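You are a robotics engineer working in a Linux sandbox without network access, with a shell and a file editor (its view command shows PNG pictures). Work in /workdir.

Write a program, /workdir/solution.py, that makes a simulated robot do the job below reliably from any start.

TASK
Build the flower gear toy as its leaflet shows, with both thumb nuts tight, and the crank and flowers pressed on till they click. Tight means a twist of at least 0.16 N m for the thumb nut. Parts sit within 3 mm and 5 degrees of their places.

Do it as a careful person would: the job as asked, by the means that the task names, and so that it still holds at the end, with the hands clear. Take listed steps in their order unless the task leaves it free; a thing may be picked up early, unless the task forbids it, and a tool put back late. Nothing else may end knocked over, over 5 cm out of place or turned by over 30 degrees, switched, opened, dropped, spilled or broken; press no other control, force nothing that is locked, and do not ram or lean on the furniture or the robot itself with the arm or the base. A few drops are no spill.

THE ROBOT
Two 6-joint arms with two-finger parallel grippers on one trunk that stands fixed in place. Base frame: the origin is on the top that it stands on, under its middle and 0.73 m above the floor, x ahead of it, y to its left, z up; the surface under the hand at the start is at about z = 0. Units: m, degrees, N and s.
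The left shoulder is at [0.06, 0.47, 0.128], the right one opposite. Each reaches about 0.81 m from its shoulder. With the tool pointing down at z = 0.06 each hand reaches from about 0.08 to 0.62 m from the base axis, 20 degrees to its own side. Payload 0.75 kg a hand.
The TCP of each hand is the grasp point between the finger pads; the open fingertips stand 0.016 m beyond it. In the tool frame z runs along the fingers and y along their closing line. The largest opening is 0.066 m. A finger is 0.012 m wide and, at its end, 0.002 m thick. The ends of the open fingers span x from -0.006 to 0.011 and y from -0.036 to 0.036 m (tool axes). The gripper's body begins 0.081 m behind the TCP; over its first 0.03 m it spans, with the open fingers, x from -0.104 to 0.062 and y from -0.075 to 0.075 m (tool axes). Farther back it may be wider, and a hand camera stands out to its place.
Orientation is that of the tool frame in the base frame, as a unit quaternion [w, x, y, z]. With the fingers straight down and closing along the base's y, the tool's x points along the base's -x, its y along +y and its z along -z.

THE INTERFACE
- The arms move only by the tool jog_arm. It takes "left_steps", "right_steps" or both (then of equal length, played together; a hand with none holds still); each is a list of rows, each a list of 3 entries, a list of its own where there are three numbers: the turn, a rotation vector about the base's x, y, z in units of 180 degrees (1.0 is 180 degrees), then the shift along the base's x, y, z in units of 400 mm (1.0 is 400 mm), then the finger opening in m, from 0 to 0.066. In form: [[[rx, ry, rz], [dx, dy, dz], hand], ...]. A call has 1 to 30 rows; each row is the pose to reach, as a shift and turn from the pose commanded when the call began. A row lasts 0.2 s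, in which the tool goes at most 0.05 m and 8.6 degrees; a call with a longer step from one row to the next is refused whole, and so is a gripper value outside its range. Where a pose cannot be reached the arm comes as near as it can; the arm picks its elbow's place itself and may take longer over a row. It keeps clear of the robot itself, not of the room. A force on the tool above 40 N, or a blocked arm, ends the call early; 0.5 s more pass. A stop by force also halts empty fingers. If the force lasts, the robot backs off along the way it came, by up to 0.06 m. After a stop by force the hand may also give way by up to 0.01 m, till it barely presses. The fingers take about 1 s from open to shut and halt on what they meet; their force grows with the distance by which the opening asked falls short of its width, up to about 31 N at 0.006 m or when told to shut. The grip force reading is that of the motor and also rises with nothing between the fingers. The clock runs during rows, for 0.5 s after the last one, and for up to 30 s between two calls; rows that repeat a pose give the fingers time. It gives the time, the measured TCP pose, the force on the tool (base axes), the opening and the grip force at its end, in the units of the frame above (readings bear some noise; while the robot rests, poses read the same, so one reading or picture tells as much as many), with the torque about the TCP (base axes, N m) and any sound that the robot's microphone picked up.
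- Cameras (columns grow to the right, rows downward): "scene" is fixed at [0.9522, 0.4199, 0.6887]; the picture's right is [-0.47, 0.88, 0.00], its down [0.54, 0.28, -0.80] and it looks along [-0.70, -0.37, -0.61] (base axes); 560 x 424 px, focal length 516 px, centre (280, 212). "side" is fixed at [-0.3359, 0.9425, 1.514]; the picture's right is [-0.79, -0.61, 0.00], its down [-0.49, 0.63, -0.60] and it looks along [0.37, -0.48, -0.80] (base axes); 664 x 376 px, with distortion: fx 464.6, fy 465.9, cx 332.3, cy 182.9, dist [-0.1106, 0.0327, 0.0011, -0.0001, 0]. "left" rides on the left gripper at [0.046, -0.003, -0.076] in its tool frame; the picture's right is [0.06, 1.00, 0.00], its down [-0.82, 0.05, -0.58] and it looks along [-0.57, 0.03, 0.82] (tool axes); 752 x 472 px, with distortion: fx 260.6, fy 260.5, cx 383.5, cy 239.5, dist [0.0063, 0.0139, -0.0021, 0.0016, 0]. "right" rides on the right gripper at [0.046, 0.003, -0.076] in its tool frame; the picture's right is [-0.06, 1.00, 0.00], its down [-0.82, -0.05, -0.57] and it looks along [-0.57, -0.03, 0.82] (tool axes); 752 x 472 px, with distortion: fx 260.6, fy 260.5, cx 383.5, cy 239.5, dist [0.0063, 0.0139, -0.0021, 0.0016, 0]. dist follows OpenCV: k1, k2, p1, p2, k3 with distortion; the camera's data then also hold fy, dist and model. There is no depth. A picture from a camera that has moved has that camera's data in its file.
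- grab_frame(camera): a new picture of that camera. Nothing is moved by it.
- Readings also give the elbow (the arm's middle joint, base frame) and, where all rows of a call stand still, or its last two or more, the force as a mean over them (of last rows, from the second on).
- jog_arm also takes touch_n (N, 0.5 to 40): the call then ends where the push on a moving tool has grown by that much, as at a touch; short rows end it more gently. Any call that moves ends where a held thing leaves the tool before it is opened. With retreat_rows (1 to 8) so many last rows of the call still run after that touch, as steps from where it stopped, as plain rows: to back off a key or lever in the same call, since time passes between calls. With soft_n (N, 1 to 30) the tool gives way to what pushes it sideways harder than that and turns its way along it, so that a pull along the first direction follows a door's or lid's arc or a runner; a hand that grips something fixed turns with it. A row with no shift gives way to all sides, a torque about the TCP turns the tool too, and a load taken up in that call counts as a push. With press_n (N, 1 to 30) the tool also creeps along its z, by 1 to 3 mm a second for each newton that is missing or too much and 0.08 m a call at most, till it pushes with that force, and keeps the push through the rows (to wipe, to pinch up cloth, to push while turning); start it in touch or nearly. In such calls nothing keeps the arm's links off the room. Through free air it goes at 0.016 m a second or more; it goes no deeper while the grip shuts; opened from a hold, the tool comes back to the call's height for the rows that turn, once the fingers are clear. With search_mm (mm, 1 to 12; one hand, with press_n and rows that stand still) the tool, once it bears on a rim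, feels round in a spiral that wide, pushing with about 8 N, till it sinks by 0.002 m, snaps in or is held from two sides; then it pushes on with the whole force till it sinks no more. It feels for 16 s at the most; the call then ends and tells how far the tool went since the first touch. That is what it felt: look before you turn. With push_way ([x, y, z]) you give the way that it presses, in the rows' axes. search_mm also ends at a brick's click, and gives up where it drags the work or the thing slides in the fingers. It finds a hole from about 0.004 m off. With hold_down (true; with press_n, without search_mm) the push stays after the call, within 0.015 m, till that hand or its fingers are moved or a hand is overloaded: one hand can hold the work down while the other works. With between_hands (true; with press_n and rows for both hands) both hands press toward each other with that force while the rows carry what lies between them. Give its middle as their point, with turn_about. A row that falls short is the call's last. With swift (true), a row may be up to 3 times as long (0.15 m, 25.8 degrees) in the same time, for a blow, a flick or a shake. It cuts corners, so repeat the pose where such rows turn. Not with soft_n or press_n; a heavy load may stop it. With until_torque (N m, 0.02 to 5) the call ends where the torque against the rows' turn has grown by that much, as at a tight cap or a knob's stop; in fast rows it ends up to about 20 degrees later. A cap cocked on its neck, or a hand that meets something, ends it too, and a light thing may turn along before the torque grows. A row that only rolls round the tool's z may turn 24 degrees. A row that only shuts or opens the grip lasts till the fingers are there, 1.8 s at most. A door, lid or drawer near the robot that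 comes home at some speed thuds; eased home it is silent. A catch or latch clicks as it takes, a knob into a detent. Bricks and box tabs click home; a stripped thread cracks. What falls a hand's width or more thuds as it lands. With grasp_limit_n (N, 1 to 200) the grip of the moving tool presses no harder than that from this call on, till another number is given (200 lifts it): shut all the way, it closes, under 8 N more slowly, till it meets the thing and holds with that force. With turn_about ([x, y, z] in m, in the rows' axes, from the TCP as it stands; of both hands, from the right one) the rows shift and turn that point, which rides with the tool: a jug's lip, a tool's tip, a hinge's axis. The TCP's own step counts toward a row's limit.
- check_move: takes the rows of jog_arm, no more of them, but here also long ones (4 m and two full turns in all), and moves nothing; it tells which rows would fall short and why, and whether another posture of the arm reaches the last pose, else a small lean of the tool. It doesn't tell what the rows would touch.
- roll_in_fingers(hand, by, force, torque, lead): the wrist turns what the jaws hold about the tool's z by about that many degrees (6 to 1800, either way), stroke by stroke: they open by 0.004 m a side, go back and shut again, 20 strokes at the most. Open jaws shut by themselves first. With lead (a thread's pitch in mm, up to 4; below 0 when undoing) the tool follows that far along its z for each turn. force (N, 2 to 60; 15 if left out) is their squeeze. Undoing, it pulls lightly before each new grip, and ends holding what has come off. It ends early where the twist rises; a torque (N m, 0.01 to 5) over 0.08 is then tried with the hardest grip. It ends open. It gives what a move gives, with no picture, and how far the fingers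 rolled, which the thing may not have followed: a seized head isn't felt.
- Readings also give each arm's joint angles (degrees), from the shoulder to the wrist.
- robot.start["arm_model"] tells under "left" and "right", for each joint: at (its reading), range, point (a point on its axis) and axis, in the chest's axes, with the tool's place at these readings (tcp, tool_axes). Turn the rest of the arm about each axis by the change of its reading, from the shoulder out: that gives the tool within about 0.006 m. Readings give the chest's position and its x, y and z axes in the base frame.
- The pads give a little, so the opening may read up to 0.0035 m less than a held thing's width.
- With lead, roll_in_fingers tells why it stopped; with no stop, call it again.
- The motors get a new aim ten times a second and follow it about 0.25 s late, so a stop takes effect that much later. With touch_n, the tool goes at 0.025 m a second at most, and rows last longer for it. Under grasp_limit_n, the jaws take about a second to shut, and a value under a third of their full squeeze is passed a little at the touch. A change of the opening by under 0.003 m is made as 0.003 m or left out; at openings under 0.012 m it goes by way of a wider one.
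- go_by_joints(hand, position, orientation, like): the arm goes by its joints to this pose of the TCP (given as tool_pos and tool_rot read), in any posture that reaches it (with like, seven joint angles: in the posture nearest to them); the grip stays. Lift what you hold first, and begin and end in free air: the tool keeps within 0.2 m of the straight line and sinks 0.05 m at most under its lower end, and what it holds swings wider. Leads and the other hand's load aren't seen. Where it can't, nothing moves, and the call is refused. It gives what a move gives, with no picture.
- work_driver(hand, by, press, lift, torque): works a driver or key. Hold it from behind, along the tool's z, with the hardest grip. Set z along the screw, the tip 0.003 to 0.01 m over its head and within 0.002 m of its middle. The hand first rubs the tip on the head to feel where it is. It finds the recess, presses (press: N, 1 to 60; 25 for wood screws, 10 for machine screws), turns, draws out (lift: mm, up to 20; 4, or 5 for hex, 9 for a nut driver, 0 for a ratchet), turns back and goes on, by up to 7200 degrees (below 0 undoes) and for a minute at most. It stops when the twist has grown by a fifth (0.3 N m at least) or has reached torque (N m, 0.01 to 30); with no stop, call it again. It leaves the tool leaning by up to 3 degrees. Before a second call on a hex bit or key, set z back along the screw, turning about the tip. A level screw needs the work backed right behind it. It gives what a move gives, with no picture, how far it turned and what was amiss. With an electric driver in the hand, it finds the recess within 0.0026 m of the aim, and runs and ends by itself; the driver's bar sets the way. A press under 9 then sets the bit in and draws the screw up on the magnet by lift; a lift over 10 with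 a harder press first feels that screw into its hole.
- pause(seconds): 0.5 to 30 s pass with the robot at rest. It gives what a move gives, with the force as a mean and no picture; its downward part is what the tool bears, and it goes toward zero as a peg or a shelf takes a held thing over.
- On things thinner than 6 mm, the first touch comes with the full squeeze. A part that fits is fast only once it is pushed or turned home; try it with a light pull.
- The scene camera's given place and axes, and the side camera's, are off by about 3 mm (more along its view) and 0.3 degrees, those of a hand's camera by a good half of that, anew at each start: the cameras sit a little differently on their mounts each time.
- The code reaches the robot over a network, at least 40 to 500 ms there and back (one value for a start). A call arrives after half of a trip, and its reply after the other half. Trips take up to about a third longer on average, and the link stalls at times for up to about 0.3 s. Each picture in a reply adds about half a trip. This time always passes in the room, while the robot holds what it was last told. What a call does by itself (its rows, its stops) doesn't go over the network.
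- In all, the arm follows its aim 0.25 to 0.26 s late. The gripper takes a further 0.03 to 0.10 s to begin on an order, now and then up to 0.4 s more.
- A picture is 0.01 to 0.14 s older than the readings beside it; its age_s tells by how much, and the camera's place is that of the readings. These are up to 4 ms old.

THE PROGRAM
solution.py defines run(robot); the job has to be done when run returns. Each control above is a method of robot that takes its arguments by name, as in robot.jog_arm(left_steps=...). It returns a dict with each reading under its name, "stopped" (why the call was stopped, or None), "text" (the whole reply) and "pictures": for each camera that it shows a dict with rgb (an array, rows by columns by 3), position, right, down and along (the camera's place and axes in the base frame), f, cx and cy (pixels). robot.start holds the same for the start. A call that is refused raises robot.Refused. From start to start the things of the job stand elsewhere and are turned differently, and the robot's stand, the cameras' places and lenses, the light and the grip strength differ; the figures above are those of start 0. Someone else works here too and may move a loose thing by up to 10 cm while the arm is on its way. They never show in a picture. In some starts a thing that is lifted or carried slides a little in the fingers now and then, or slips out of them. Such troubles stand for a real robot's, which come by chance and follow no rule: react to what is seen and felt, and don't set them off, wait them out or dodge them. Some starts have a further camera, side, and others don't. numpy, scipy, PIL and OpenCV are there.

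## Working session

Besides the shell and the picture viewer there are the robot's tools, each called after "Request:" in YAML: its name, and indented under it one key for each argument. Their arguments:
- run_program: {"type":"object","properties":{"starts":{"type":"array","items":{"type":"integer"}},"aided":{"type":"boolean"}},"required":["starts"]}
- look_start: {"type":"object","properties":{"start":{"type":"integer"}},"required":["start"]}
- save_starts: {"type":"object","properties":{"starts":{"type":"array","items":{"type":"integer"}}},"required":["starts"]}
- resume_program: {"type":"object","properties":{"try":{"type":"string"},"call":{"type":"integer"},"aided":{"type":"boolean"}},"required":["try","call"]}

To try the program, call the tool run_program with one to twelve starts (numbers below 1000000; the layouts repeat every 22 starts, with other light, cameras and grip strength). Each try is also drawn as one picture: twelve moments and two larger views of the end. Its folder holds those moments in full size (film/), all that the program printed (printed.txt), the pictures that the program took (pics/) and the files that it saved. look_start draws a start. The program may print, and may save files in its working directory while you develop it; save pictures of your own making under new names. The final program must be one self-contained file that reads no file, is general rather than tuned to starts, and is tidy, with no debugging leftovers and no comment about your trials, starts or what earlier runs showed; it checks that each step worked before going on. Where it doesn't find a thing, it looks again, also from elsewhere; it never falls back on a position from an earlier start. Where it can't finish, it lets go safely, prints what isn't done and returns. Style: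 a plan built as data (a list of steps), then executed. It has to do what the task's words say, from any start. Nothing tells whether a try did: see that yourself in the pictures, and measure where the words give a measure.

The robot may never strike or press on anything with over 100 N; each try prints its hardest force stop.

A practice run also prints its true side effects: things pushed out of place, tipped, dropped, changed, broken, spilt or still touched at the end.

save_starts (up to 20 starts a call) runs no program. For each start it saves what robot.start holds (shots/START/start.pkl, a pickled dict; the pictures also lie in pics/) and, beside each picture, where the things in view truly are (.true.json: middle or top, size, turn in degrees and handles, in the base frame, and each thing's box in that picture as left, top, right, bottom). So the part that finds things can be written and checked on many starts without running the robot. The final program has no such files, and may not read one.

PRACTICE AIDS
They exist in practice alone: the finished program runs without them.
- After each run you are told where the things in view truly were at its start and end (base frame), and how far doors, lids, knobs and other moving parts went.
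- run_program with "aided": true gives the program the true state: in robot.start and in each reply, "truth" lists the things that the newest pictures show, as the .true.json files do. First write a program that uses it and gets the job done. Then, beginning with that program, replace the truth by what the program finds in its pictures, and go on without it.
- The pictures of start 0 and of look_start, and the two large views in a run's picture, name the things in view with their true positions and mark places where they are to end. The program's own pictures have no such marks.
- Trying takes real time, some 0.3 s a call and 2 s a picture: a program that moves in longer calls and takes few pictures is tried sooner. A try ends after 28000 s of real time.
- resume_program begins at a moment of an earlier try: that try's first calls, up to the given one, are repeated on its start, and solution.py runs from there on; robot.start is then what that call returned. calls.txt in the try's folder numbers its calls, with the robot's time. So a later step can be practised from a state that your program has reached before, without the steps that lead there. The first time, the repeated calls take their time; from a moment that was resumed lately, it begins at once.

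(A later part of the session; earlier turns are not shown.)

Request:
run_program:
  starts: [140,141,142,143,144,145,146,147,148,149,150,151]

```text
start 140: the program ran to its end; ended at 1062 s after 606 calls; force stops 0; side effects: none; picture: runs/044_start140/film.png
truly, at the start (base frame, m): gear toy base middle [0.278, -0.04, 0.027], turned -92.0 degrees; steel axle middle [0.225, 0.37, 0.022], turned -90.0 degrees; green hub gear middle [0.282, 0.245, 0.034], turned -67.0 degrees; red hub gear middle [0.39, 0.391, 0.034], turned 154.0 degrees; yellow hub gear middle [0.301, 0.353, 0.034], turned -179.0 degrees; blue hub gear middle [0.397, 0.16, 0.031], turned -162.0 degrees; pink hub gear middle [0.385, 0.29, 0.034], turned -22.0 degrees; bridge strip middle [0.403, -0.041, 0.018], turned -91.0 degrees; gift sign middle [0.235, -0.4, 0.026], turned -90.0 degrees; green crank middle [0.245, -0.471, 0.015], turned 68.0 degrees; red flower middle [0.296, -0.334, 0.028], turned 149.0 degrees; yellow flower middle [0.371, -0.238, 0.028], turned 75.0 degrees; blue flower middle [0.229, -0.333, 0.028], turned -50.0 degrees; pink flower middle [0.46, -0.455, 0.011], turned -55.0 degrees; thumb nut middle [0.178, -0.056, 0.007], turned 101.0 degrees; thumb nut middle [0.287, -0.269, 0.024], turned -54.0 degrees
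truly, at the end (base frame, m): gear toy base middle [0.268, -0.043, 0.027], turned -92.0 degrees; steel axle middle [0.283, 0.051, 0.027], turned -82.0 degrees; green hub gear middle [0.283, 0.051, 0.041], turned -29.0 degrees; red hub gear middle [0.281, -0.001, 0.041], turned 142.0 degrees; yellow hub gear middle [0.279, -0.049, 0.041], turned -167.0 degrees; blue hub gear middle [0.277, -0.095, 0.041], turned -112.0 degrees; pink hub gear middle [0.276, -0.138, 0.041], turned -146.0 degrees; bridge strip middle [0.279, -0.044, 0.041], turned -92.0 degrees; gift sign middle [0.224, -0.041, 0.031], turned -93.0 degrees; green crank middle [0.279, 0.056, 0.068], turned 132.0 degrees; red flower middle [0.281, -0.001, 0.06], turned 133.0 degrees; yellow flower middle [0.279, -0.049, 0.06], turned 73.0 degrees; blue flower middle [0.277, -0.095, 0.06], turned -107.0 degrees; pink flower middle [0.276, -0.138, 0.06], turned -123.0 degrees; thumb nut middle [0.285, 0.097, 0.051], turned -119.0 degrees; thumb nut middle [0.274, -0.183, 0.051], turned 45.0 degrees
The toy is built.

start 141: the program ran to its end; ended at 1085 s after 617 calls; force stops 0; side effects: none; picture: runs/044_start141/film.png
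truly, at the start (base frame, m): gear toy base middle [0.277, -0.037, 0.027], turned -94.0 degrees; green hub gear middle [0.295, 0.245, 0.034], turned -90.0 degrees; red hub gear middle [0.393, 0.38, 0.034], turned -111.0 degrees; yellow hub gear middle [0.273, 0.366, 0.034], turned -21.0 degrees; blue hub gear middle [0.374, 0.187, 0.034], turned 22.0 degrees; pink hub gear middle [0.408, 0.263, 0.034], turned 117.0 degrees; bridge strip middle [0.4, -0.025, 0.018], turned -90.0 degrees; gift sign middle [0.238, -0.4, 0.026], turned -92.0 degrees; green crank middle [0.295, -0.322, 0.025], turned -179.0 degrees; red flower middle [0.417, -0.215, 0.016], turned -129.0 degrees; yellow flower middle [0.361, -0.346, 0.028], turned 175.0 degrees; blue flower middle [0.499, -0.437, 0.011], turned 89.0 degrees; pink flower middle [0.297, -0.243, 0.028], turned -43.0 degrees; thumb nut middle [0.165, -0.299, 0.007], turned 68.0 degrees; thumb nut middle [0.328, -0.392, 0.024], turned 159.0 degrees; bridge rest middle [0.4, -0.025, 0.007], turned -90.0 degrees
truly, at the end (base frame, m): gear toy base middle [0.265, -0.033, 0.027], turned -92.0 degrees; green hub gear middle [0.279, 0.06, 0.041], turned -54.0 degrees; red hub gear middle [0.278, 0.008, 0.041], turned -110.0 degrees; yellow hub gear middle [0.276, -0.04, 0.041], turned 14.0 degrees; blue hub gear middle [0.275, -0.086, 0.041], turned 9.0 degrees; pink hub gear middle [0.274, -0.128, 0.041], turned 106.0 degrees; bridge strip middle [0.276, -0.034, 0.041], turned -91.0 degrees; gift sign middle [0.221, -0.032, 0.031], turned -91.0 degrees; green crank middle [0.278, 0.066, 0.068], turned 101.0 degrees; red flower middle [0.278, 0.008, 0.06], turned -152.0 degrees; yellow flower middle [0.276, -0.04, 0.06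], turned -167.0 degrees; blue flower middle [0.275, -0.086, 0.06], turned 74.0 degrees; pink flower middle [0.274, -0.128, 0.06], turned -16.0 degrees; thumb nut middle [0.28, 0.107, 0.051], turned -158.0 degrees; thumb nut middle [0.273, -0.174, 0.051], turned -72.0 degrees; flower board middle [0.314, -0.343, 0.012], turned -93.0 degrees
The toy is built.

start 142: the program ran to its end; ended at 1182 s after 584 calls; force stops 0; side effects: none; picture: runs/044_start142/film.png
truly, at the start (base frame, m): gear toy base middle [0.278, -0.036, 0.027], turned -94.0 degrees; green hub gear middle [0.295, 0.245, 0.034], turned -90.0 degrees; steel axle middle [0.225, 0.33, 0.022], turned -90.0 degrees; red hub gear middle [0.38, 0.365, 0.034], turned -73.0 degrees; steel axle middle [0.225, 0.29, 0.022], turned -90.0 degrees; yellow hub gear middle [0.295, 0.335, 0.034], turned -56.0 degrees; steel axle middle [0.225, 0.25, 0.022], turned -90.0 degrees; blue hub gear middle [0.407, 0.158, 0.03], turned -35.0 degrees; steel axle middle [0.225, 0.21, 0.022], turned -90.0 degrees; pink hub gear middle [0.438, 0.233, 0.024], turned -153.0 degrees; bridge strip middle [0.4, -0.025, 0.018], turned -90.0 degrees; gift sign middle [0.235, -0.4, 0.026], turned -90.0 degrees; green crank middle [0.33, -0.349, 0.025], turned 91.0 degrees; red flower middle [0.333, -0.421, 0.028], turned -127.0 degrees; yellow flower middle [0.437, -0.438, 0.013], turned 20.0 degrees; blue flower middle [0.203, -0.375, 0.028], turned 92.0 degrees
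truly, at the end (base frame, m): gear toy base middle [0.268, -0.035, 0.027], turned -95.0 degrees; green hub gear middle [0.287, 0.058, 0.041], turned -55.0 degrees; steel axle middle [0.283, 0.006, 0.027], turned -61.0 degrees; red hub gear middle [0.283, 0.006, 0.041], turned -77.0 degrees; steel axle middle [0.279, -0.042, 0.027], turned -61.0 degrees; yellow hub gear middle [0.279, -0.042, 0.041], turned -49.0 degrees; steel axle middle [0.275, -0.088, 0.027], turned -83.0 degrees; blue hub gear middle [0.275, -0.088, 0.041], turned 4.0 degrees; steel axle middle [0.272, -0.13, 0.027], turned -81.0 degrees; pink hub gear middle [0.272, -0.13, 0.041], turned 33.0 degrees; bridge strip middle [0.279, -0.037, 0.041], turned -95.0 degrees; gift sign middle [0.224, -0.031, 0.031], turned -95.0 degrees; green crank middle [0.286, 0.064, 0.068], turned 99.0 degrees; red flower middle [0.283, 0.006, 0.06], turned -109.0 degrees; yellow flower middle [0.279, -0.042, 0.06], turned -5.0 degrees; blue flower middle [0.275, -0.088, 0.06], turned 71.0 degrees
fit gear pink: the pink gear is not where it was
The toy is built.

start 143: the program ran to its end; ended at 950 s after 543 calls; force stops 0; side effects: none; picture: runs/044_start143/film.png
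truly, at the start (base frame, m): gear toy base middle [0.281, -0.026, 0.027], turned -87.0 degrees; green hub gear middle [0.298, 0.191, 0.034], turned 177.0 degrees; steel axle middle [0.235, 0.329, 0.022], turned -94.0 degrees; red hub gear middle [0.392, 0.354, 0.034], turned -77.0 degrees; yellow hub gear middle [0.286, 0.362, 0.034], turned -102.0 degrees; blue hub gear middle [0.382, 0.204, 0.034], turned -43.0 degrees; pink hub gear middle [0.392, 0.279, 0.034], turned -26.0 degrees; bridge strip middle [0.401, -0.044, 0.018], turned -94.0 degrees; gift sign middle [0.223, -0.405, 0.026], turned -87.0 degrees; green crank middle [0.325, -0.363, 0.025], turned -60.0 degrees; red flower middle [0.275, -0.355, 0.028], turned -84.0 degrees; yellow flower middle [0.406, -0.438, 0.028], turned -22.0 degrees; blue flower middle [0.283, -0.429, 0.028], turned -115.0 degrees; pink flower middle [0.378, -0.316, 0.028], turned -69.0 degrees; thumb nut middle [0.173, 0.006, 0.007], turned -100.0 degrees; thumb nut middle [0.204, -0.345, 0.024], turned 4.0 degrees
truly, at the end (base frame, m): gear toy base middle [0.27, -0.022, 0.027], turned -87.0 degrees; green hub gear middle [0.277, 0.073, 0.041], turned -151.0 degrees; red hub gear middle [0.28, 0.021, 0.041], turned -69.0 degrees; yellow hub gear middle [0.282, -0.028, 0.041], turned -103.0 degrees; blue hub gear middle [0.284, -0.073, 0.041], turned -46.0 degrees; pink hub gear middle [0.287, -0.116, 0.041], turned -34.0 degrees; bridge strip middle [0.282, -0.021, 0.041], turned -87.0 degrees; gift sign middle [0.226, -0.024, 0.031], turned -87.0 degrees; green crank middle [0.275, 0.079, 0.068], turned 106.0 degrees; red flower middle [0.28, 0.021, 0.06], turned -102.0 degrees; yellow flower middle [0.282, -0.028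, 0.06], turned 18.0 degrees; blue flower middle [0.284, -0.073, 0.06], turned -101.0 degrees; pink flower middle [0.287, -0.116, 0.06], turned -72.0 degrees; thumb nut middle [0.275, 0.119, 0.051], turned 23.0 degrees; thumb nut middle [0.289, -0.161, 0.051], turned 78.0 degrees; flower board middle [0.294, -0.341, 0.012], turned -87.0 degrees
The toy is built.

start 144: the program ran to its end; ended at 1145 s after 665 calls; force stops 0; side effects: none; picture: runs/044_start144/film.png
truly, at the start (base frame, m): gear toy base middle [0.28, -0.025, 0.027], turned -90.0 degrees; green hub gear middle [0.276, 0.18, 0.034], turned 169.0 degrees; steel axle middle [0.222, 0.321, 0.022], turned -90.0 degrees; red hub gear middle [0.377, 0.355, 0.034], turned -73.0 degrees; steel axle middle [0.221, 0.281, 0.022], turned -90.0 degrees; yellow hub gear middle [0.292, 0.325, 0.034], turned -57.0 degrees; steel axle middle [0.221, 0.241, 0.022], turned -90.0 degrees; blue hub gear middle [0.407, 0.197, 0.034], turned 65.0 degrees; steel axle middle [0.221, 0.201, 0.022], turned -90.0 degrees; pink hub gear middle [0.298, 0.456, 0.011], turned 117.0 degrees; bridge strip middle [0.391, -0.023, 0.018], turned -90.0 degrees; gift sign middle [0.235, -0.4, 0.026], turned -90.0 degrees; green crank middle [0.286, -0.443, 0.025], turned -156.0 degrees; red flower middle [0.376, -0.207, 0.015], turned 174.0 degrees; yellow flower middle [0.303, -0.291, 0.028], turned -62.0 degrees; blue flower middle [0.3, -0.376, 0.028], turned 24.0 degrees
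truly, at the end (base frame, m): gear toy base middle [0.27, -0.03, 0.027], turned -92.0 degrees; green hub gear middle [0.285, 0.064, 0.041], turned -157.0 degrees; red hub gear middle [0.284, 0.012, 0.041], turned -73.0 degrees; yellow hub gear middle [0.282, -0.037, 0.041], turned -47.0 degrees; blue hub gear middle [0.281, -0.082, 0.041], turned 69.0 degrees; pink hub gear middle [0.279, -0.125, 0.041], turned 33.0 degrees; bridge strip middle [0.283, -0.03, 0.041], turned -92.0 degrees; gift sign middle [0.227, -0.029, 0.031], turned -92.0 degrees; green crank middle [0.284, 0.07, 0.068], turned 101.0 degrees; red flower middle [0.284, 0.012, 0.06], turned 88.0 degrees; yellow flower middle [0.282, -0.037, 0.06], turned -107.0 degrees; blue flower middle [0.281, -0.082, 0.06], turned 13.0 degrees; pink flower middle [0.279, -0.125, 0.06], turned 44.0 degrees; thumb nut middle [0.278, -0.17, 0.051], turned 41.0 degrees; thumb nut middle [0.287, 0.11, 0.051], turned -178.0 degrees; flower board middle [0.309, -0.34, 0.012], turned -90.0 degrees
fit cap pink flower: there is no free way to a place
The toy is built.

start 145: the program ran to its end; ended at 1314 s after 671 calls; force stops 0; side effects: none; picture: runs/044_start145/film.png
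truly, at the start (base frame, m): gear toy base middle [0.288, -0.033, 0.027], turned -94.0 degrees; steel axle middle [0.223, 0.364, 0.022], turned -89.0 degrees; green hub gear middle [0.296, 0.24, 0.034], turned -89.0 degrees; steel axle middle [0.224, 0.324, 0.022], turned -89.0 degrees; red hub gear middle [0.302, 0.341, 0.034], turned 48.0 degrees; steel axle middle [0.225, 0.284, 0.022], turned -89.0 degrees; yellow hub gear middle [0.307, 0.171, 0.034], turned -89.0 degrees; steel axle middle [0.226, 0.244, 0.022], turned -89.0 degrees; blue hub gear middle [0.382, 0.213, 0.034], turned -38.0 degrees; steel axle middle [0.227, 0.204, 0.022], turned -89.0 degrees; pink hub gear middle [0.385, 0.288, 0.034], turned -21.0 degrees; bridge strip middle [0.4, -0.045, 0.018], turned -89.0 degrees; gift sign middle [0.235, -0.4, 0.026], turned -90.0 degrees; green crank middle [0.243, -0.502, 0.008], turned -18.0 degrees; red flower middle [0.416, -0.535, 0.017], turned 69.0 degrees; yellow flower middle [0.433, -0.264, 0.015], turned -105.0 degrees
truly, at the end (base frame, m): gear toy base middle [0.277, -0.037, 0.027], turned -95.0 degrees; green hub gear middle [0.298, 0.055, 0.041], turned -56.0 degrees; red hub gear middle [0.293, 0.004, 0.041], turned 48.0 degrees; yellow hub gear middle [0.289, -0.045, 0.041], turned -50.0 degrees; blue hub gear middle [0.284, -0.09, 0.041], turned -35.0 degrees; pink hub gear middle [0.28, -0.133, 0.041], turned -150.0 degrees; bridge strip middle [0.289, -0.039, 0.041], turned -96.0 degrees; gift sign middle [0.233, -0.033, 0.031], turned -96.0 degrees; green crank middle [0.3, 0.049, 0.068], turned -77.0 degrees; red flower middle [0.293, 0.004, 0.06], turned -141.0 degrees; yellow flower middle [0.289, -0.045, 0.06],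 turned 69.0 degrees; blue flower middle [0.284, -0.09, 0.06], turned 10.0 degrees; pink flower middle [0.28, -0.133, 0.06], turned 100.0 degrees; thumb nut middle [0.303, 0.101, 0.051], turned -148.0 degrees; thumb nut middle [0.276, -0.178, 0.051], turned 131.0 degrees; flower board middle [0.308, -0.34, 0.012], turned -90.0 degrees
fit gear red: the red gear is not where it was
fit cap yellow flower: the yellow flower is not where it was
The toy is built.

start 146: the program ran to its end; ended at 1095 s after 640 calls; force stops 0; side effects: none; picture: runs/044_start146/film.png
truly, at the start (base frame, m): gear toy base middle [0.275, -0.022, 0.027], turned -89.0 degrees; steel axle middle [0.225, 0.37, 0.022], turned -90.0 degrees; green hub gear middle [0.287, 0.193, 0.034], turned -138.0 degrees; steel axle middle [0.225, 0.33, 0.022], turned -90.0 degrees; red hub gear middle [0.416, 0.378, 0.034], turned -39.0 degrees; steel axle middle [0.225, 0.29, 0.022], turned -90.0 degrees; yellow hub gear middle [0.314, 0.327, 0.034], turned -84.0 degrees; steel axle middle [0.225, 0.25, 0.022], turned -90.0 degrees; blue hub gear middle [0.411, 0.185, 0.034], turned 178.0 degrees; steel axle middle [0.225, 0.21, 0.022], turned -90.0 degrees; pink hub gear middle [0.309, 0.454, 0.011], turned -30.0 degrees; bridge strip middle [0.398, -0.027, 0.018], turned -93.0 degrees; gift sign middle [0.238, -0.408, 0.026], turned -89.0 degrees; green crank middle [0.387, -0.46, 0.025], turned 111.0 degrees; red flower middle [0.317, -0.401, 0.028], turned -129.0 degrees; yellow flower middle [0.387, -0.335, 0.028], turned 64.0 degrees
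truly, at the end (base frame, m): gear toy base middle [0.269, -0.02, 0.027], turned -88.0 degrees; green hub gear middle [0.277, 0.074, 0.041], turned -101.0 degrees; red hub gear middle [0.279, 0.022, 0.041], turned -52.0 degrees; yellow hub gear middle [0.281, -0.027, 0.041], turned -42.0 degrees; blue hub gear middle [0.282, -0.072, 0.041], turned 170.0 degrees; pink hub gear middle [0.284, -0.115, 0.041], turned -138.0 degrees; bridge strip middle [0.28, -0.02, 0.041], turned -88.0 degrees; gift sign middle [0.225, -0.022, 0.031], turned -88.0 degrees; green crank middle [0.275, 0.08, 0.068], turned 105.0 degrees; red flower middle [0.279, 0.022, 0.06], turned -103.0 degrees; yellow flower middle [0.281, -0.027, 0.06], turned 77.0 degrees; blue flower middle [0.282, -0.072, 0.06], turned -163.0 degrees; pink flower middle [0.284, -0.115, 0.06], turned 168.0 degrees; thumb nut middle [0.276, 0.12, 0.051], turned 27.0 degrees; thumb nut middle [0.286, -0.16, 0.051], turned 46.0 degrees; flower board middle [0.312, -0.348, 0.012], turned -90.0 degrees
fit nut left: the left nut is not where it was
The toy is built.

start 147: the program ran to its end; ended at 962 s after 578 calls; force stops 0; side effects: none; picture: runs/044_start147/film.png
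truly, at the start (base frame, m): gear toy base middle [0.275, 0.029, 0.027], turned -90.0 degrees; green hub gear middle [0.279, 0.454, 0.034], turned -108.0 degrees; red hub gear middle [0.376, 0.439, 0.034], turned 103.0 degrees; yellow hub gear middle [0.303, 0.291, 0.034], turned -108.0 degrees; blue hub gear middle [0.387, 0.265, 0.034], turned -37.0 degrees; pink hub gear middle [0.389, 0.34, 0.034], turned -20.0 degrees; bridge strip middle [0.394, 0.041, 0.018], turned -93.0 degrees; gift sign middle [0.235, -0.35, 0.026], turned -90.0 degrees; green crank middle [0.29, -0.16, 0.017], turned -13.0 degrees; red flower middle [0.318, -0.388, 0.028], turned 66.0 degrees; yellow flower middle [0.269, -0.3, 0.028], turned 12.0 degrees; blue flower middle [0.344, -0.313, 0.028], turned 0.0 degrees; pink flower middle [0.129, -0.3, 0.011], turned 87.0 degrees; thumb nut middle [0.178, -0.165, 0.007], turned 137.0 degrees; thumb nut middle [0.406, -0.3, 0.024], turned 3.0 degrees; gear board middle [0.314, 0.337, 0.009], turned -88.0 degrees
truly, at the end (base frame, m): gear toy base middle [0.261, 0.027, 0.027], turned -90.0 degrees; green hub gear middle [0.274, 0.121, 0.041], turned -128.0 degrees; red hub gear middle [0.273, 0.07, 0.041], turned 90.0 degrees; yellow hub gear middle [0.273, 0.021, 0.041], turned -73.0 degrees; blue hub gear middle [0.272, -0.025, 0.041], turned -31.0 degrees; pink hub gear middle [0.272, -0.067, 0.041], turned -34.0 degrees; bridge strip middle [0.273, 0.028, 0.041], turned -90.0 degrees; gift sign middle [0.217, 0.028, 0.031], turned -90.0 degrees; green crank middle [0.279, 0.124, 0.068], turned 30.0 degrees; red flower middle [0.273, 0.07, 0.06], turned 105.0 degrees; yellow flower middle [0.273, 0.021, 0.06], turned -45.0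 degrees; blue flower middle [0.272, -0.025, 0.06], turned -46.0 degrees; pink flower middle [0.272, -0.067, 0.06], turned -90.0 degrees; thumb nut middle [0.274, 0.167, 0.051], turned -146.0 degrees; thumb nut middle [0.272, -0.113, 0.051], turned 142.0 degrees; gear board middle [0.313, 0.338, 0.009], turned -88.0 degrees
The toy is built.

start 148: the program ran to its end; ended at 1448 s after 709 calls; force stops 0; side effects: none; picture: runs/044_start148/film.png
truly, at the start (base frame, m): gear toy base middle [0.276, -0.011, 0.027], turned -87.0 degrees; green hub gear middle [0.286, 0.25, 0.034], turned -86.0 degrees; red hub gear middle [0.374, 0.36, 0.034], turned 179.0 degrees; yellow hub gear middle [0.279, 0.34, 0.034], turned -52.0 degrees; blue hub gear middle [0.373, 0.227, 0.034], turned -35.0 degrees; pink hub gear middle [0.244, 0.408, 0.034], turned -4.0 degrees; bridge strip middle [0.396, -0.006, 0.018], turned -89.0 degrees; gift sign middle [0.235, -0.4, 0.026], turned -90.0 degrees; green crank middle [0.267, -0.431, 0.025], turned -102.0 degrees; red flower middle [0.378, -0.33, 0.028], turned -96.0 degrees; yellow flower middle [0.366, -0.243, 0.028], turned -81.0 degrees; blue flower middle [0.326, -0.511, 0.011], turned 107.0 degrees; pink flower middle [0.455, -0.243, 0.011], turned -26.0 degrees; thumb nut middle [0.18, -0.276, 0.007], turned -62.0 degrees; thumb nut middle [0.317, -0.384, 0.024], turned -77.0 degrees; bridge rest middle [0.396, -0.006, 0.007], turned -89.0 degrees
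truly, at the end (base frame, m): gear toy base middle [0.262, -0.007, 0.027], turned -86.0 degrees; green hub gear middle [0.267, 0.088, 0.041], turned -48.0 degrees; red hub gear middle [0.271, 0.036, 0.041], turned -176.0 degrees; yellow hub gear middle [0.274, -0.012, 0.041], turned -40.0 degrees; blue hub gear middle [0.278, -0.057, 0.041], turned -24.0 degrees; pink hub gear middle [0.281, -0.099, 0.041], turned 40.0 degrees; bridge strip middle [0.274, -0.005, 0.041], turned -86.0 degrees; gift sign middle [0.219, -0.01, 0.031], turned -86.0 degrees; green crank middle [0.265, 0.094, 0.068], turned 106.0 degrees; red flower middle [0.271, 0.036, 0.06], turned -101.0 degrees; yellow flower middle [0.274, -0.012, 0.06], turned -100.0 degrees; blue flower middle [0.278, -0.057, 0.06], turned 80.0 degrees; pink flower middle [0.281, -0.099, 0.06], turned -116.0 degrees; thumb nut middle [0.264, 0.134, 0.051], turned 115.0 degrees; thumb nut middle [0.285, -0.146, 0.051], turned 53.0 degrees; flower board middle [0.309, -0.34, 0.012], turned -90.0 degrees
fit cap crank: the base is not where it was
The toy is built.

start 149: the program ran to its end; ended at 1112 s after 644 calls; force stops 0; side effects: none; picture: runs/044_start149/film.png
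truly, at the start (base frame, m): gear toy base middle [0.289, -0.018, 0.027], turned -91.0 degrees; green hub gear middle [0.295, 0.245, 0.034], turned -90.0 degrees; red hub gear middle [0.389, 0.398, 0.034], turned -75.0 degrees; yellow hub gear middle [0.281, 0.399, 0.034], turned -113.0 degrees; blue hub gear middle [0.397, 0.2, 0.034], turned 108.0 degrees; pink hub gear middle [0.385, 0.29, 0.034], turned -22.0 degrees; bridge strip middle [0.392, -0.012, 0.018], turned -89.0 degrees; gift sign middle [0.235, -0.4, 0.026], turned -90.0 degrees; green crank middle [0.334, -0.21, 0.017], turned -18.0 degrees; red flower middle [0.346, -0.389, 0.028], turned -71.0 degrees; yellow flower middle [0.418, -0.255, 0.028], turned -176.0 degrees; blue flower middle [0.327, -0.322, 0.028], turned -74.0 degrees; pink flower middle [0.476, -0.349, 0.011], turned 19.0 degrees; thumb nut middle [0.21, -0.269, 0.024], turned 70.0 degrees; thumb nut middle [0.328, -0.451, 0.024], turned -167.0 degrees; gear toy leaflet middle [0.545, 0.066, 0.133], turned -90.0 degrees
truly, at the end (base frame, m): gear toy base middle [0.282, -0.023, 0.027], turned -92.0 degrees; green hub gear middle [0.297, 0.071, 0.041], turned -53.0 degrees; red hub gear middle [0.295, 0.019, 0.041], turned -92.0 degrees; yellow hub gear middle [0.294, -0.03, 0.041], turned -107.0 degrees; blue hub gear middle [0.292, -0.075, 0.041], turned 107.0 degrees; pink hub gear middle [0.29, -0.118, 0.041], turned -38.0 degrees; bridge strip middle [0.294, -0.023, 0.041], turned -92.0 degrees; gift sign middle [0.238, -0.021, 0.031], turned -92.0 degrees; green crank middle [0.303, 0.072, 0.068], turned 14.0 degrees; red flower middle [0.295, 0.019, 0.06], turned -47.0 degrees; yellow flower middle [0.294, -0.03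, 0.06], turned -167.0 degrees; blue flower middle [0.292, -0.075, 0.06], turned -107.0 degrees; pink flower middle [0.29, -0.118, 0.06], turned 178.0 degrees; thumb nut middle [0.299, 0.117, 0.051], turned -151.0 degrees; thumb nut middle [0.289, -0.163, 0.051], turned -13.0 degrees; flower board middle [0.31, -0.341, 0.012], turned -90.0 degrees
The toy is built.

start 150: the program ran to its end; ended at 1305 s after 752 calls; force stops 0; side effects: none; picture: runs/044_start150/film.png
truly, at the start (base frame, m): gear toy base middle [0.275, -0.011, 0.027], turned -92.0 degrees; green hub gear middle [0.288, 0.223, 0.034], turned 176.0 degrees; red hub gear middle [0.418, 0.364, 0.034], turned 86.0 degrees; yellow hub gear middle [0.281, 0.335, 0.034], turned 7.0 degrees; blue hub gear middle [0.38, 0.215, 0.034], turned -39.0 degrees; pink hub gear middle [0.385, 0.29, 0.034], turned -22.0 degrees; bridge strip middle [0.401, -0.042, 0.018], turned -84.0 degrees; gift sign middle [0.23, -0.417, 0.026], turned -90.0 degrees; green crank middle [0.408, -0.293, 0.025], turned -22.0 degrees; red flower middle [0.18, -0.392, 0.016], turned -93.0 degrees; yellow flower middle [0.323, -0.273, 0.028], turned 93.0 degrees; blue flower middle [0.274, -0.373, 0.028], turned 30.0 degrees; pink flower middle [0.352, -0.219, 0.017], turned -176.0 degrees; thumb nut middle [0.237, -0.223, 0.013], turned 0.0 degrees; thumb nut middle [0.179, -0.362, 0.013], turned 81.0 degrees; gear toy leaflet middle [0.55, 0.021, 0.133], turned -90.0 degrees
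truly, at the end (base frame, m): gear toy base middle [0.263, -0.01, 0.027], turned -92.0 degrees; green hub gear middle [0.277, 0.084, 0.041], turned -157.0 degrees; red hub gear middle [0.276, 0.033, 0.041], turned 88.0 degrees; yellow hub gear middle [0.274, -0.016, 0.041], turned 11.0 degrees; blue hub gear middle [0.272, -0.062, 0.041], turned -31.0 degrees; pink hub gear middle [0.271, -0.104, 0.041], turned -36.0 degrees; bridge strip middle [0.274, -0.009, 0.041], turned -92.0 degrees; gift sign middle [0.219, -0.008, 0.031], turned -92.0 degrees; green crank middle [0.276, 0.09, 0.068], turned 101.0 degrees; red flower middle [0.276, 0.033, 0.06], turned -137.0 degrees; yellow flower middle [0.274, -0.016, 0.06], turned 73.0 degrees; blue flower middle [0.272, -0.062, 0.06], turned 11.0 degrees; pink flower middle [0.271, -0.104, 0.06], turned -17.0 degrees; thumb nut middle [0.28, 0.13, 0.051], turned -120.0 degrees; thumb nut middle [0.27, -0.15, 0.051], turned -41.0 degrees; flower board middle [0.304, -0.357, 0.012], turned -90.0 degrees
fit cap red flower: the red flower does not go into its place
The toy is built.

start 151: the program ran to its end; ended at 1167 s after 663 calls; force stops 0; side effects: none; picture: runs/044_start151/film.png
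truly, at the start (base frame, m): gear toy base middle [0.289, -0.024, 0.027], turned -92.0 degrees; green hub gear middle [0.293, 0.181, 0.034], turned -91.0 degrees; red hub gear middle [0.431, 0.394, 0.03], turned -12.0 degrees; yellow hub gear middle [0.295, 0.335, 0.034], turned -56.0 degrees; blue hub gear middle [0.38, 0.215, 0.034], turned -39.0 degrees; pink hub gear middle [0.385, 0.29, 0.034], turned -22.0 degrees; bridge strip middle [0.399, -0.036, 0.018], turned -90.0 degrees; gift sign middle [0.24, -0.402, 0.026], turned -90.0 degrees; green crank middle [0.395, -0.359, 0.025], turned -126.0 degrees; red flower middle [0.266, -0.341, 0.028], turned 99.0 degrees; yellow flower middle [0.394, -0.251, 0.028], turned -86.0 degrees; blue flower middle [0.315, -0.342, 0.028], turned -90.0 degrees; pink flower middle [0.315, -0.267, 0.028], turned -90.0 degrees; thumb nut middle [0.168, -0.258, 0.007], turned 23.0 degrees; thumb nut middle [0.298, -0.432, 0.024], turned -15.0 degrees; flower board middle [0.315, -0.342, 0.012], turned -90.0 degrees
truly, at the end (base frame, m): gear toy base middle [0.276, -0.018, 0.027], turned -90.0 degrees; green hub gear middle [0.288, 0.076, 0.041], turned -52.0 degrees; red hub gear middle [0.288, 0.025, 0.041], turned -37.0 degrees; yellow hub gear middle [0.288, -0.024, 0.041], turned -45.0 degrees; blue hub gear middle [0.288, -0.07, 0.041], turned -29.0 degrees; pink hub gear middle [0.287, -0.112, 0.041], turned -37.0 degrees; bridge strip middle [0.288, -0.018, 0.041], turned -90.0 degrees; gift sign middle [0.232, -0.017, 0.031], turned -91.0 degrees; green crank middle [0.286, 0.082, 0.068], turned 105.0 degrees; red flower middle [0.288, 0.025, 0.06], turned 74.0 degrees; yellow flower middle [0.288, -0.024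, 0.06], turned -166.0 degrees; blue flower middle [0.288, -0.07, 0.06], turned -105.0 degrees; pink flower middle [0.287, -0.112, 0.06], turned -75.0 degrees; thumb nut middle [0.289, 0.123, 0.051], turned 60.0 degrees; thumb nut middle [0.287, -0.158, 0.051], turned 142.0 degrees; flower board middle [0.315, -0.341, 0.012], turned -90.0 degrees
fit nut left: the left nut is not where it was
fit nut left: the right arm was stopped: it fell short
The toy is built.
```

```bash
cd /workdir; cp solution.py tmp/final_044.py; ls runs/044_start140 runs/044_start140/film; head -5 runs/044_start140/calls.txt; grep -c . runs/044_start140/calls.txt; tail -5 runs/044_start140/calls.txt; grep -i -E "snap|click|thud|crack" runs/044_start140/calls.txt | head
```

```text
runs/044_start140:
calls.txt
film
film.png
pics
printed.txt
solution.py

runs/044_start140/film:
00_0s.png
01_43s.png
02_83s.png
03_121s.png
04_179s.png
05_252s.png
06_356s.png
07_501s.png
08_689s.png
09_809s.png
10_952s.png
11_1062s.png
1 0.8 s go_by_joints
2 1.7 s go_by_joints
3 4.1 s jog_arm
4 5.9 s jog_arm
5 7.3 s jog_arm
606
602 1055.0 s jog_arm
603 1056.0 s jog_arm
604 1056.9 s jog_arm
605 1058.7 s jog_arm
606 1062.0 s jog_arm
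```

View /workdir/runs/044_start150/film.png

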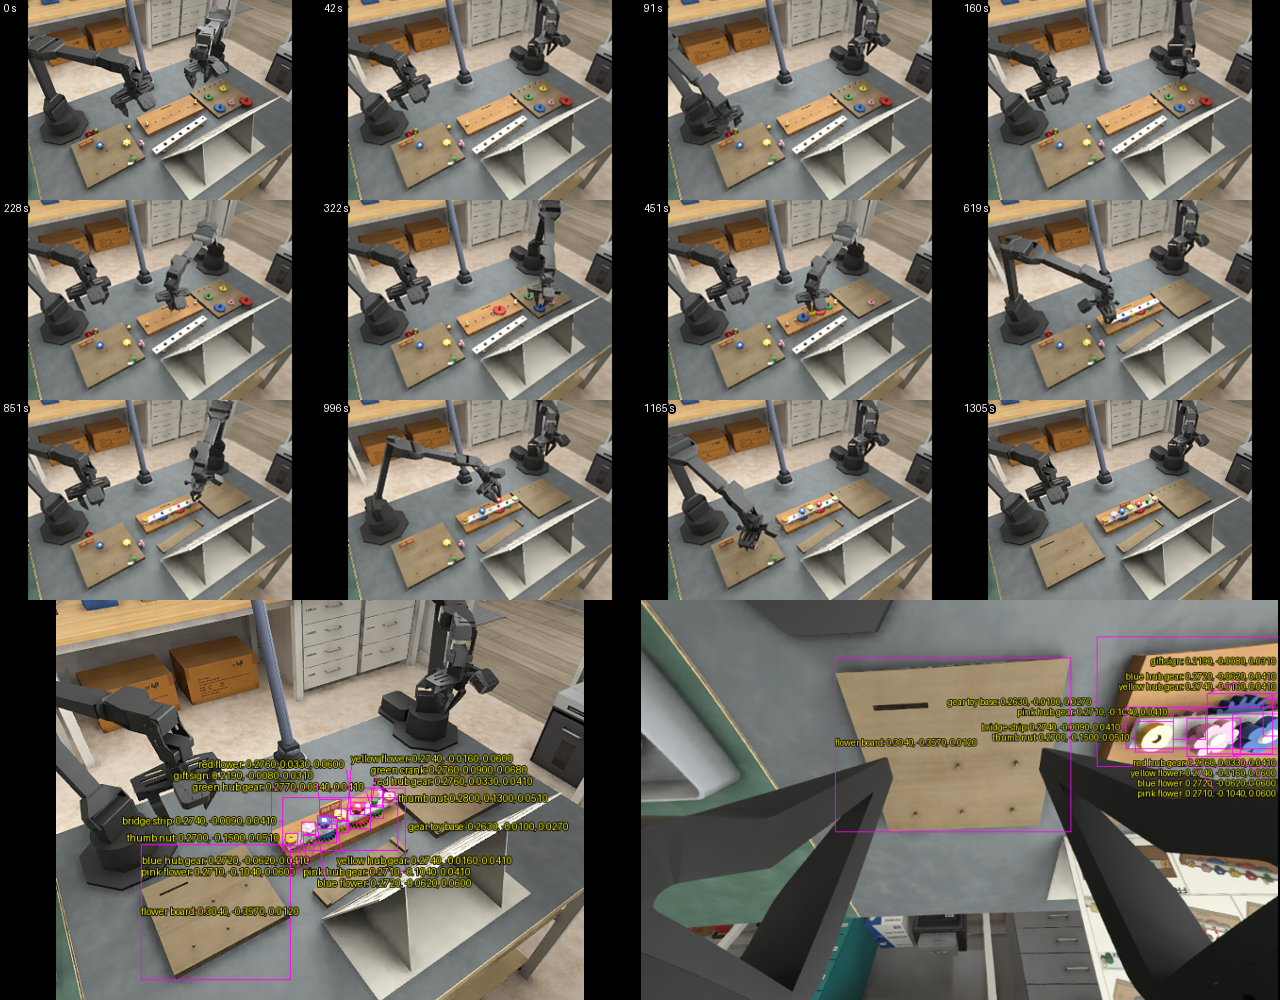

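```bash
cd /workdir; cat dev/tail.py; cat dev/t_lost.py; cat dev/mont.py; ls runs/043_start137 | head -30; ls runs/043_start137/pics | head -5; grep -n -E "look|fallen|DROP" runs/043_start137/log.txt | sed -n '/DROP yellow/,+8p' | cut -c1-150
```

```text
import os,pickle,time,traceback,sys,resource
np.set_printoptions(precision=2,suppress=True,linewidth=200)
def log(*a): print(*a,file=LOG,flush=True)
def show(t): return t*[1,1,1,1/DEG,1/DEG,1/DEG]
def describe(T): return 'tilt%d yaw%d'%(angle_between(T[:3,2],-Z)/DEG,np.arctan2(-T[0,1],T[1,1])/DEG)
class Rec:
    def __init__(s,r): s.r=r; s.start=r.start; s.Refused=r.Refused; s.n=0; s.last={k:v for k,v in r.start.items() if k!='pictures'}; s.log=[]; os.makedirs('snaps',exist_ok=True); s.calls=0; s.tag=''
    def grab_frame(s,camera):
        r=s.r.grab_frame(camera=camera); s.calls+=1
        d=dict(r['pictures'][camera]); d.update(cam=camera,read=s.last,truth=r.get('truth'),tag=s.tag); d['rgb']=cv2.imencode('.jpg',d['rgb'][...,::-1],[1,97,cv2.IMWRITE_JPEG_SAMPLING_FACTOR,cv2.IMWRITE_JPEG_SAMPLING_FACTOR_444])[1]
        pickle.dump(d,open(f'snaps/{s.n:03d}_{camera}.pkl','wb')); s.n+=1
        return r
    def __getattr__(s,name):
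        f=getattr(s.r,name)
        def g(**kw):
            r=f(**kw); s.calls+=1
            s.last={k:v for k,v in r.items() if k not in('pictures','truth')}
            s.log.append((s.calls,name,kw,s.last))
            extra=[l for l in r['text'].split('\n') if not l.startswith(('t:','left_','right_','chest','left joints','right joints'))]
            if extra: log('   >>',s.calls,name,' | '.join(extra)[:300])
            return r
        return g
def state_of(crew):
    b=crew.bench
    return dict(survey=b.survey.__dict__,parts={n:{k:v for k,v in p.__dict__.items() if k not in('survey','kind')} for n,p in b.parts.items()},whites=b.whites,others={k:v[1] for k,v in b.others.items()},
        hands={h:dict(aim=a.aim,grip=a.grip,seats=a.seats,joints=a.joints) for h,a in crew.hands.items()},calls=crew.robot.calls)
def restore(crew,d):
    b=crew.bench; b.survey.__dict__.update(d['survey']); b.whites=d['whites']
    for n,p in d['parts'].items(): b.parts[n].__dict__.update(p)
    for k,F in d['others'].items(): b.others[k]=({'robot':ROBOT_FEET,'rest':REST,'leaflet':LEAFLET}[k],F)
    for h,a in d['hands'].items(): crew.hands[h].__dict__.update(a)
    crew.robot.calls=d['calls']
def run(robot):
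    global LOG
    LOG=open('log.txt','w'); robot=Rec(robot); crew=Crew(robot); first=0; t0=time.time()
    if 'resume' in OPTS:
        r,*k=OPTS['resume'].split(':'); first=int(k[-1]); restore(crew,pickle.load(open(f'/workdir/runs/{r}/state{int(k[0]):02d}.pkl','rb')))
    try:
        for k,(name,*args) in enumerate(PLAN):
            if k<first or k in eval(OPTS.get('skip','()')): continue
            pickle.dump(state_of(crew),open(f'state{k:02d}.pkl','wb'))
            if k>=int(OPTS.get('stop',99)): break
            log('STEP',k,name,args,'call',robot.calls,'t',robot.last['t'],'real %.0f cpu %.0f'%(time.time()-t0,time.process_time()))
            if not crew.do(name,*args): print('GAVE UP at',k,name,args); log('GAVE UP'); pickle.dump(state_of(crew),open('state99.pkl','wb')); break
        pickle.dump(state_of(crew),open(f'state{len(PLAN):02d}.pkl','wb'))
        if 'stop' not in OPTS: crew.withdraw()
        log('END call',robot.calls,'real %.0f cpu %.0f'%(time.time()-t0,time.process_time()),'MB',resource.getrusage(0).ru_maxrss//1000)
    except Exception as e:
        pickle.dump(state_of(crew),open('state99.pkl','wb')); log('call',robot.calls)
        log(traceback.format_exc()); print('FAILED at step',k,name,args,repr(e))
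    pickle.dump(robot.log,open('log.pkl','wb'))
from ovs import *
import re,time
for s in sys.argv[1:]:
    run=s; txt=open(f'/workdir/runs/{run}/log.txt').read(); a,c=map(int,re.findall(r'ROUND \w+ (\d+)',txt))
    b=bench_of(run,6); views=[view_of(b,run,i) for i in range(a,c+8)]
    drops={n:np.array(p.split(),float) for n,p in re.findall(r'DROP ([a-z ]+) \[(.*?)\]',txt)}
    for n,spot in drops.items():
        vs=sorted((v for v in views if v.shows(spot*[1,1,0]+[0,0,25]).all()),key=lambda v:length(v.eye-spot))[:4]; t=time.time()
        F,ag=b.search(b.parts[n],vs,spot,30 if 'axle' in n else 50)
        print(run,n,spot.round(),len(vs),'%.1fs'%(time.time()-t),'->',placed(F,b.parts[n].kind.shape.middle).round(1),'%.2f'%ag,[(r[0].item(),r[1].astype(int).tolist(),r[2]) for r in b.dbg if length(r[1]-b.dbg[0][1])>6][:2],b.dbg[0][2])
        b.parts[n].leave(F)
import sys,glob,pickle,cv2,numpy as np
def mont(ims,cols,out,labels=None):
    ims=[np.ascontiguousarray(i) for i in ims]
    h=max(i.shape[0] for i in ims); w=max(i.shape[1] for i in ims)
    rows=(len(ims)+cols-1)//cols
    M=np.zeros((rows*h,cols*w,3),np.uint8)
    for k,i in enumerate(ims):
        i=i.copy()
        if labels: cv2.putText(i,str(labels[k]),(3,14),0,0.5,(255,0,255),1)
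        M[k//cols*h:k//cols*h+i.shape[0],k%cols*w:k%cols*w+i.shape[1]]=i
    cv2.imwrite(out,M[...,::-1])
def load(run,i):
    d=pickle.load(open(glob.glob(f'/workdir/runs/{run}*/snaps/{i:03d}_*')[0],'rb'))
    if d['rgb'].ndim<3: d['rgb']=np.ascontiguousarray(cv2.imdecode(d['rgb'],1)[...,::-1])
    return d
if __name__=='__main__':
    run=sys.argv[1]; idx=eval(sys.argv[2]); cols=int(sys.argv[3]); crop=eval(sys.argv[4]) if len(sys.argv)>4 else (0,0,752,472); sc=float(sys.argv[5]) if len(sys.argv)>5 else 1
    ims=[load(run,i)['rgb'][crop[1]:crop[3],crop[0]:crop[2]] for i in idx]
    if sc!=1: ims=[cv2.resize(i,None,fx=sc,fy=sc,interpolation=cv2.INTER_CUBIC if sc>1 else cv2.INTER_AREA) for i in ims]
    mont(ims,cols,'/workdir/tmp/a.png',list(idx))
calls.txt
film
film.png
log.pkl
log.txt
pics
printed.txt
snaps
solution.py
state00.pkl
state01.pkl
state02.pkl
state03.pkl
state07.pkl
state99.pkl
000_left.json
000_left.png
000_right.json
000_right.png
000_scene.json
186:DROP yellow axle [177.81 241.87  56.04]
188:  look 106 {'base': True, 'flower': True, 'gear b': True, 'strip': True} 1.6
189:  look 107 {'base': True, 'gear b': True, 'strip': True} 1.1
190:  look 108 {'base': True, 'gear b': True, 'strip': True} 2.3
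191:  look 109 {'flower': False, 'base': True, 'strip': True, 'gear b': True} 2.8
192:  look 110 {'base': True, 'gear b': True} 2.8
193:  look 111 {'base': True, 'gear b': True} 1.6
194:  look 112 {'base': True, 'gear b': True, 'strip': True} 1.5
195:  look 113 {'base': True, 'gear b': True} 1.9
```

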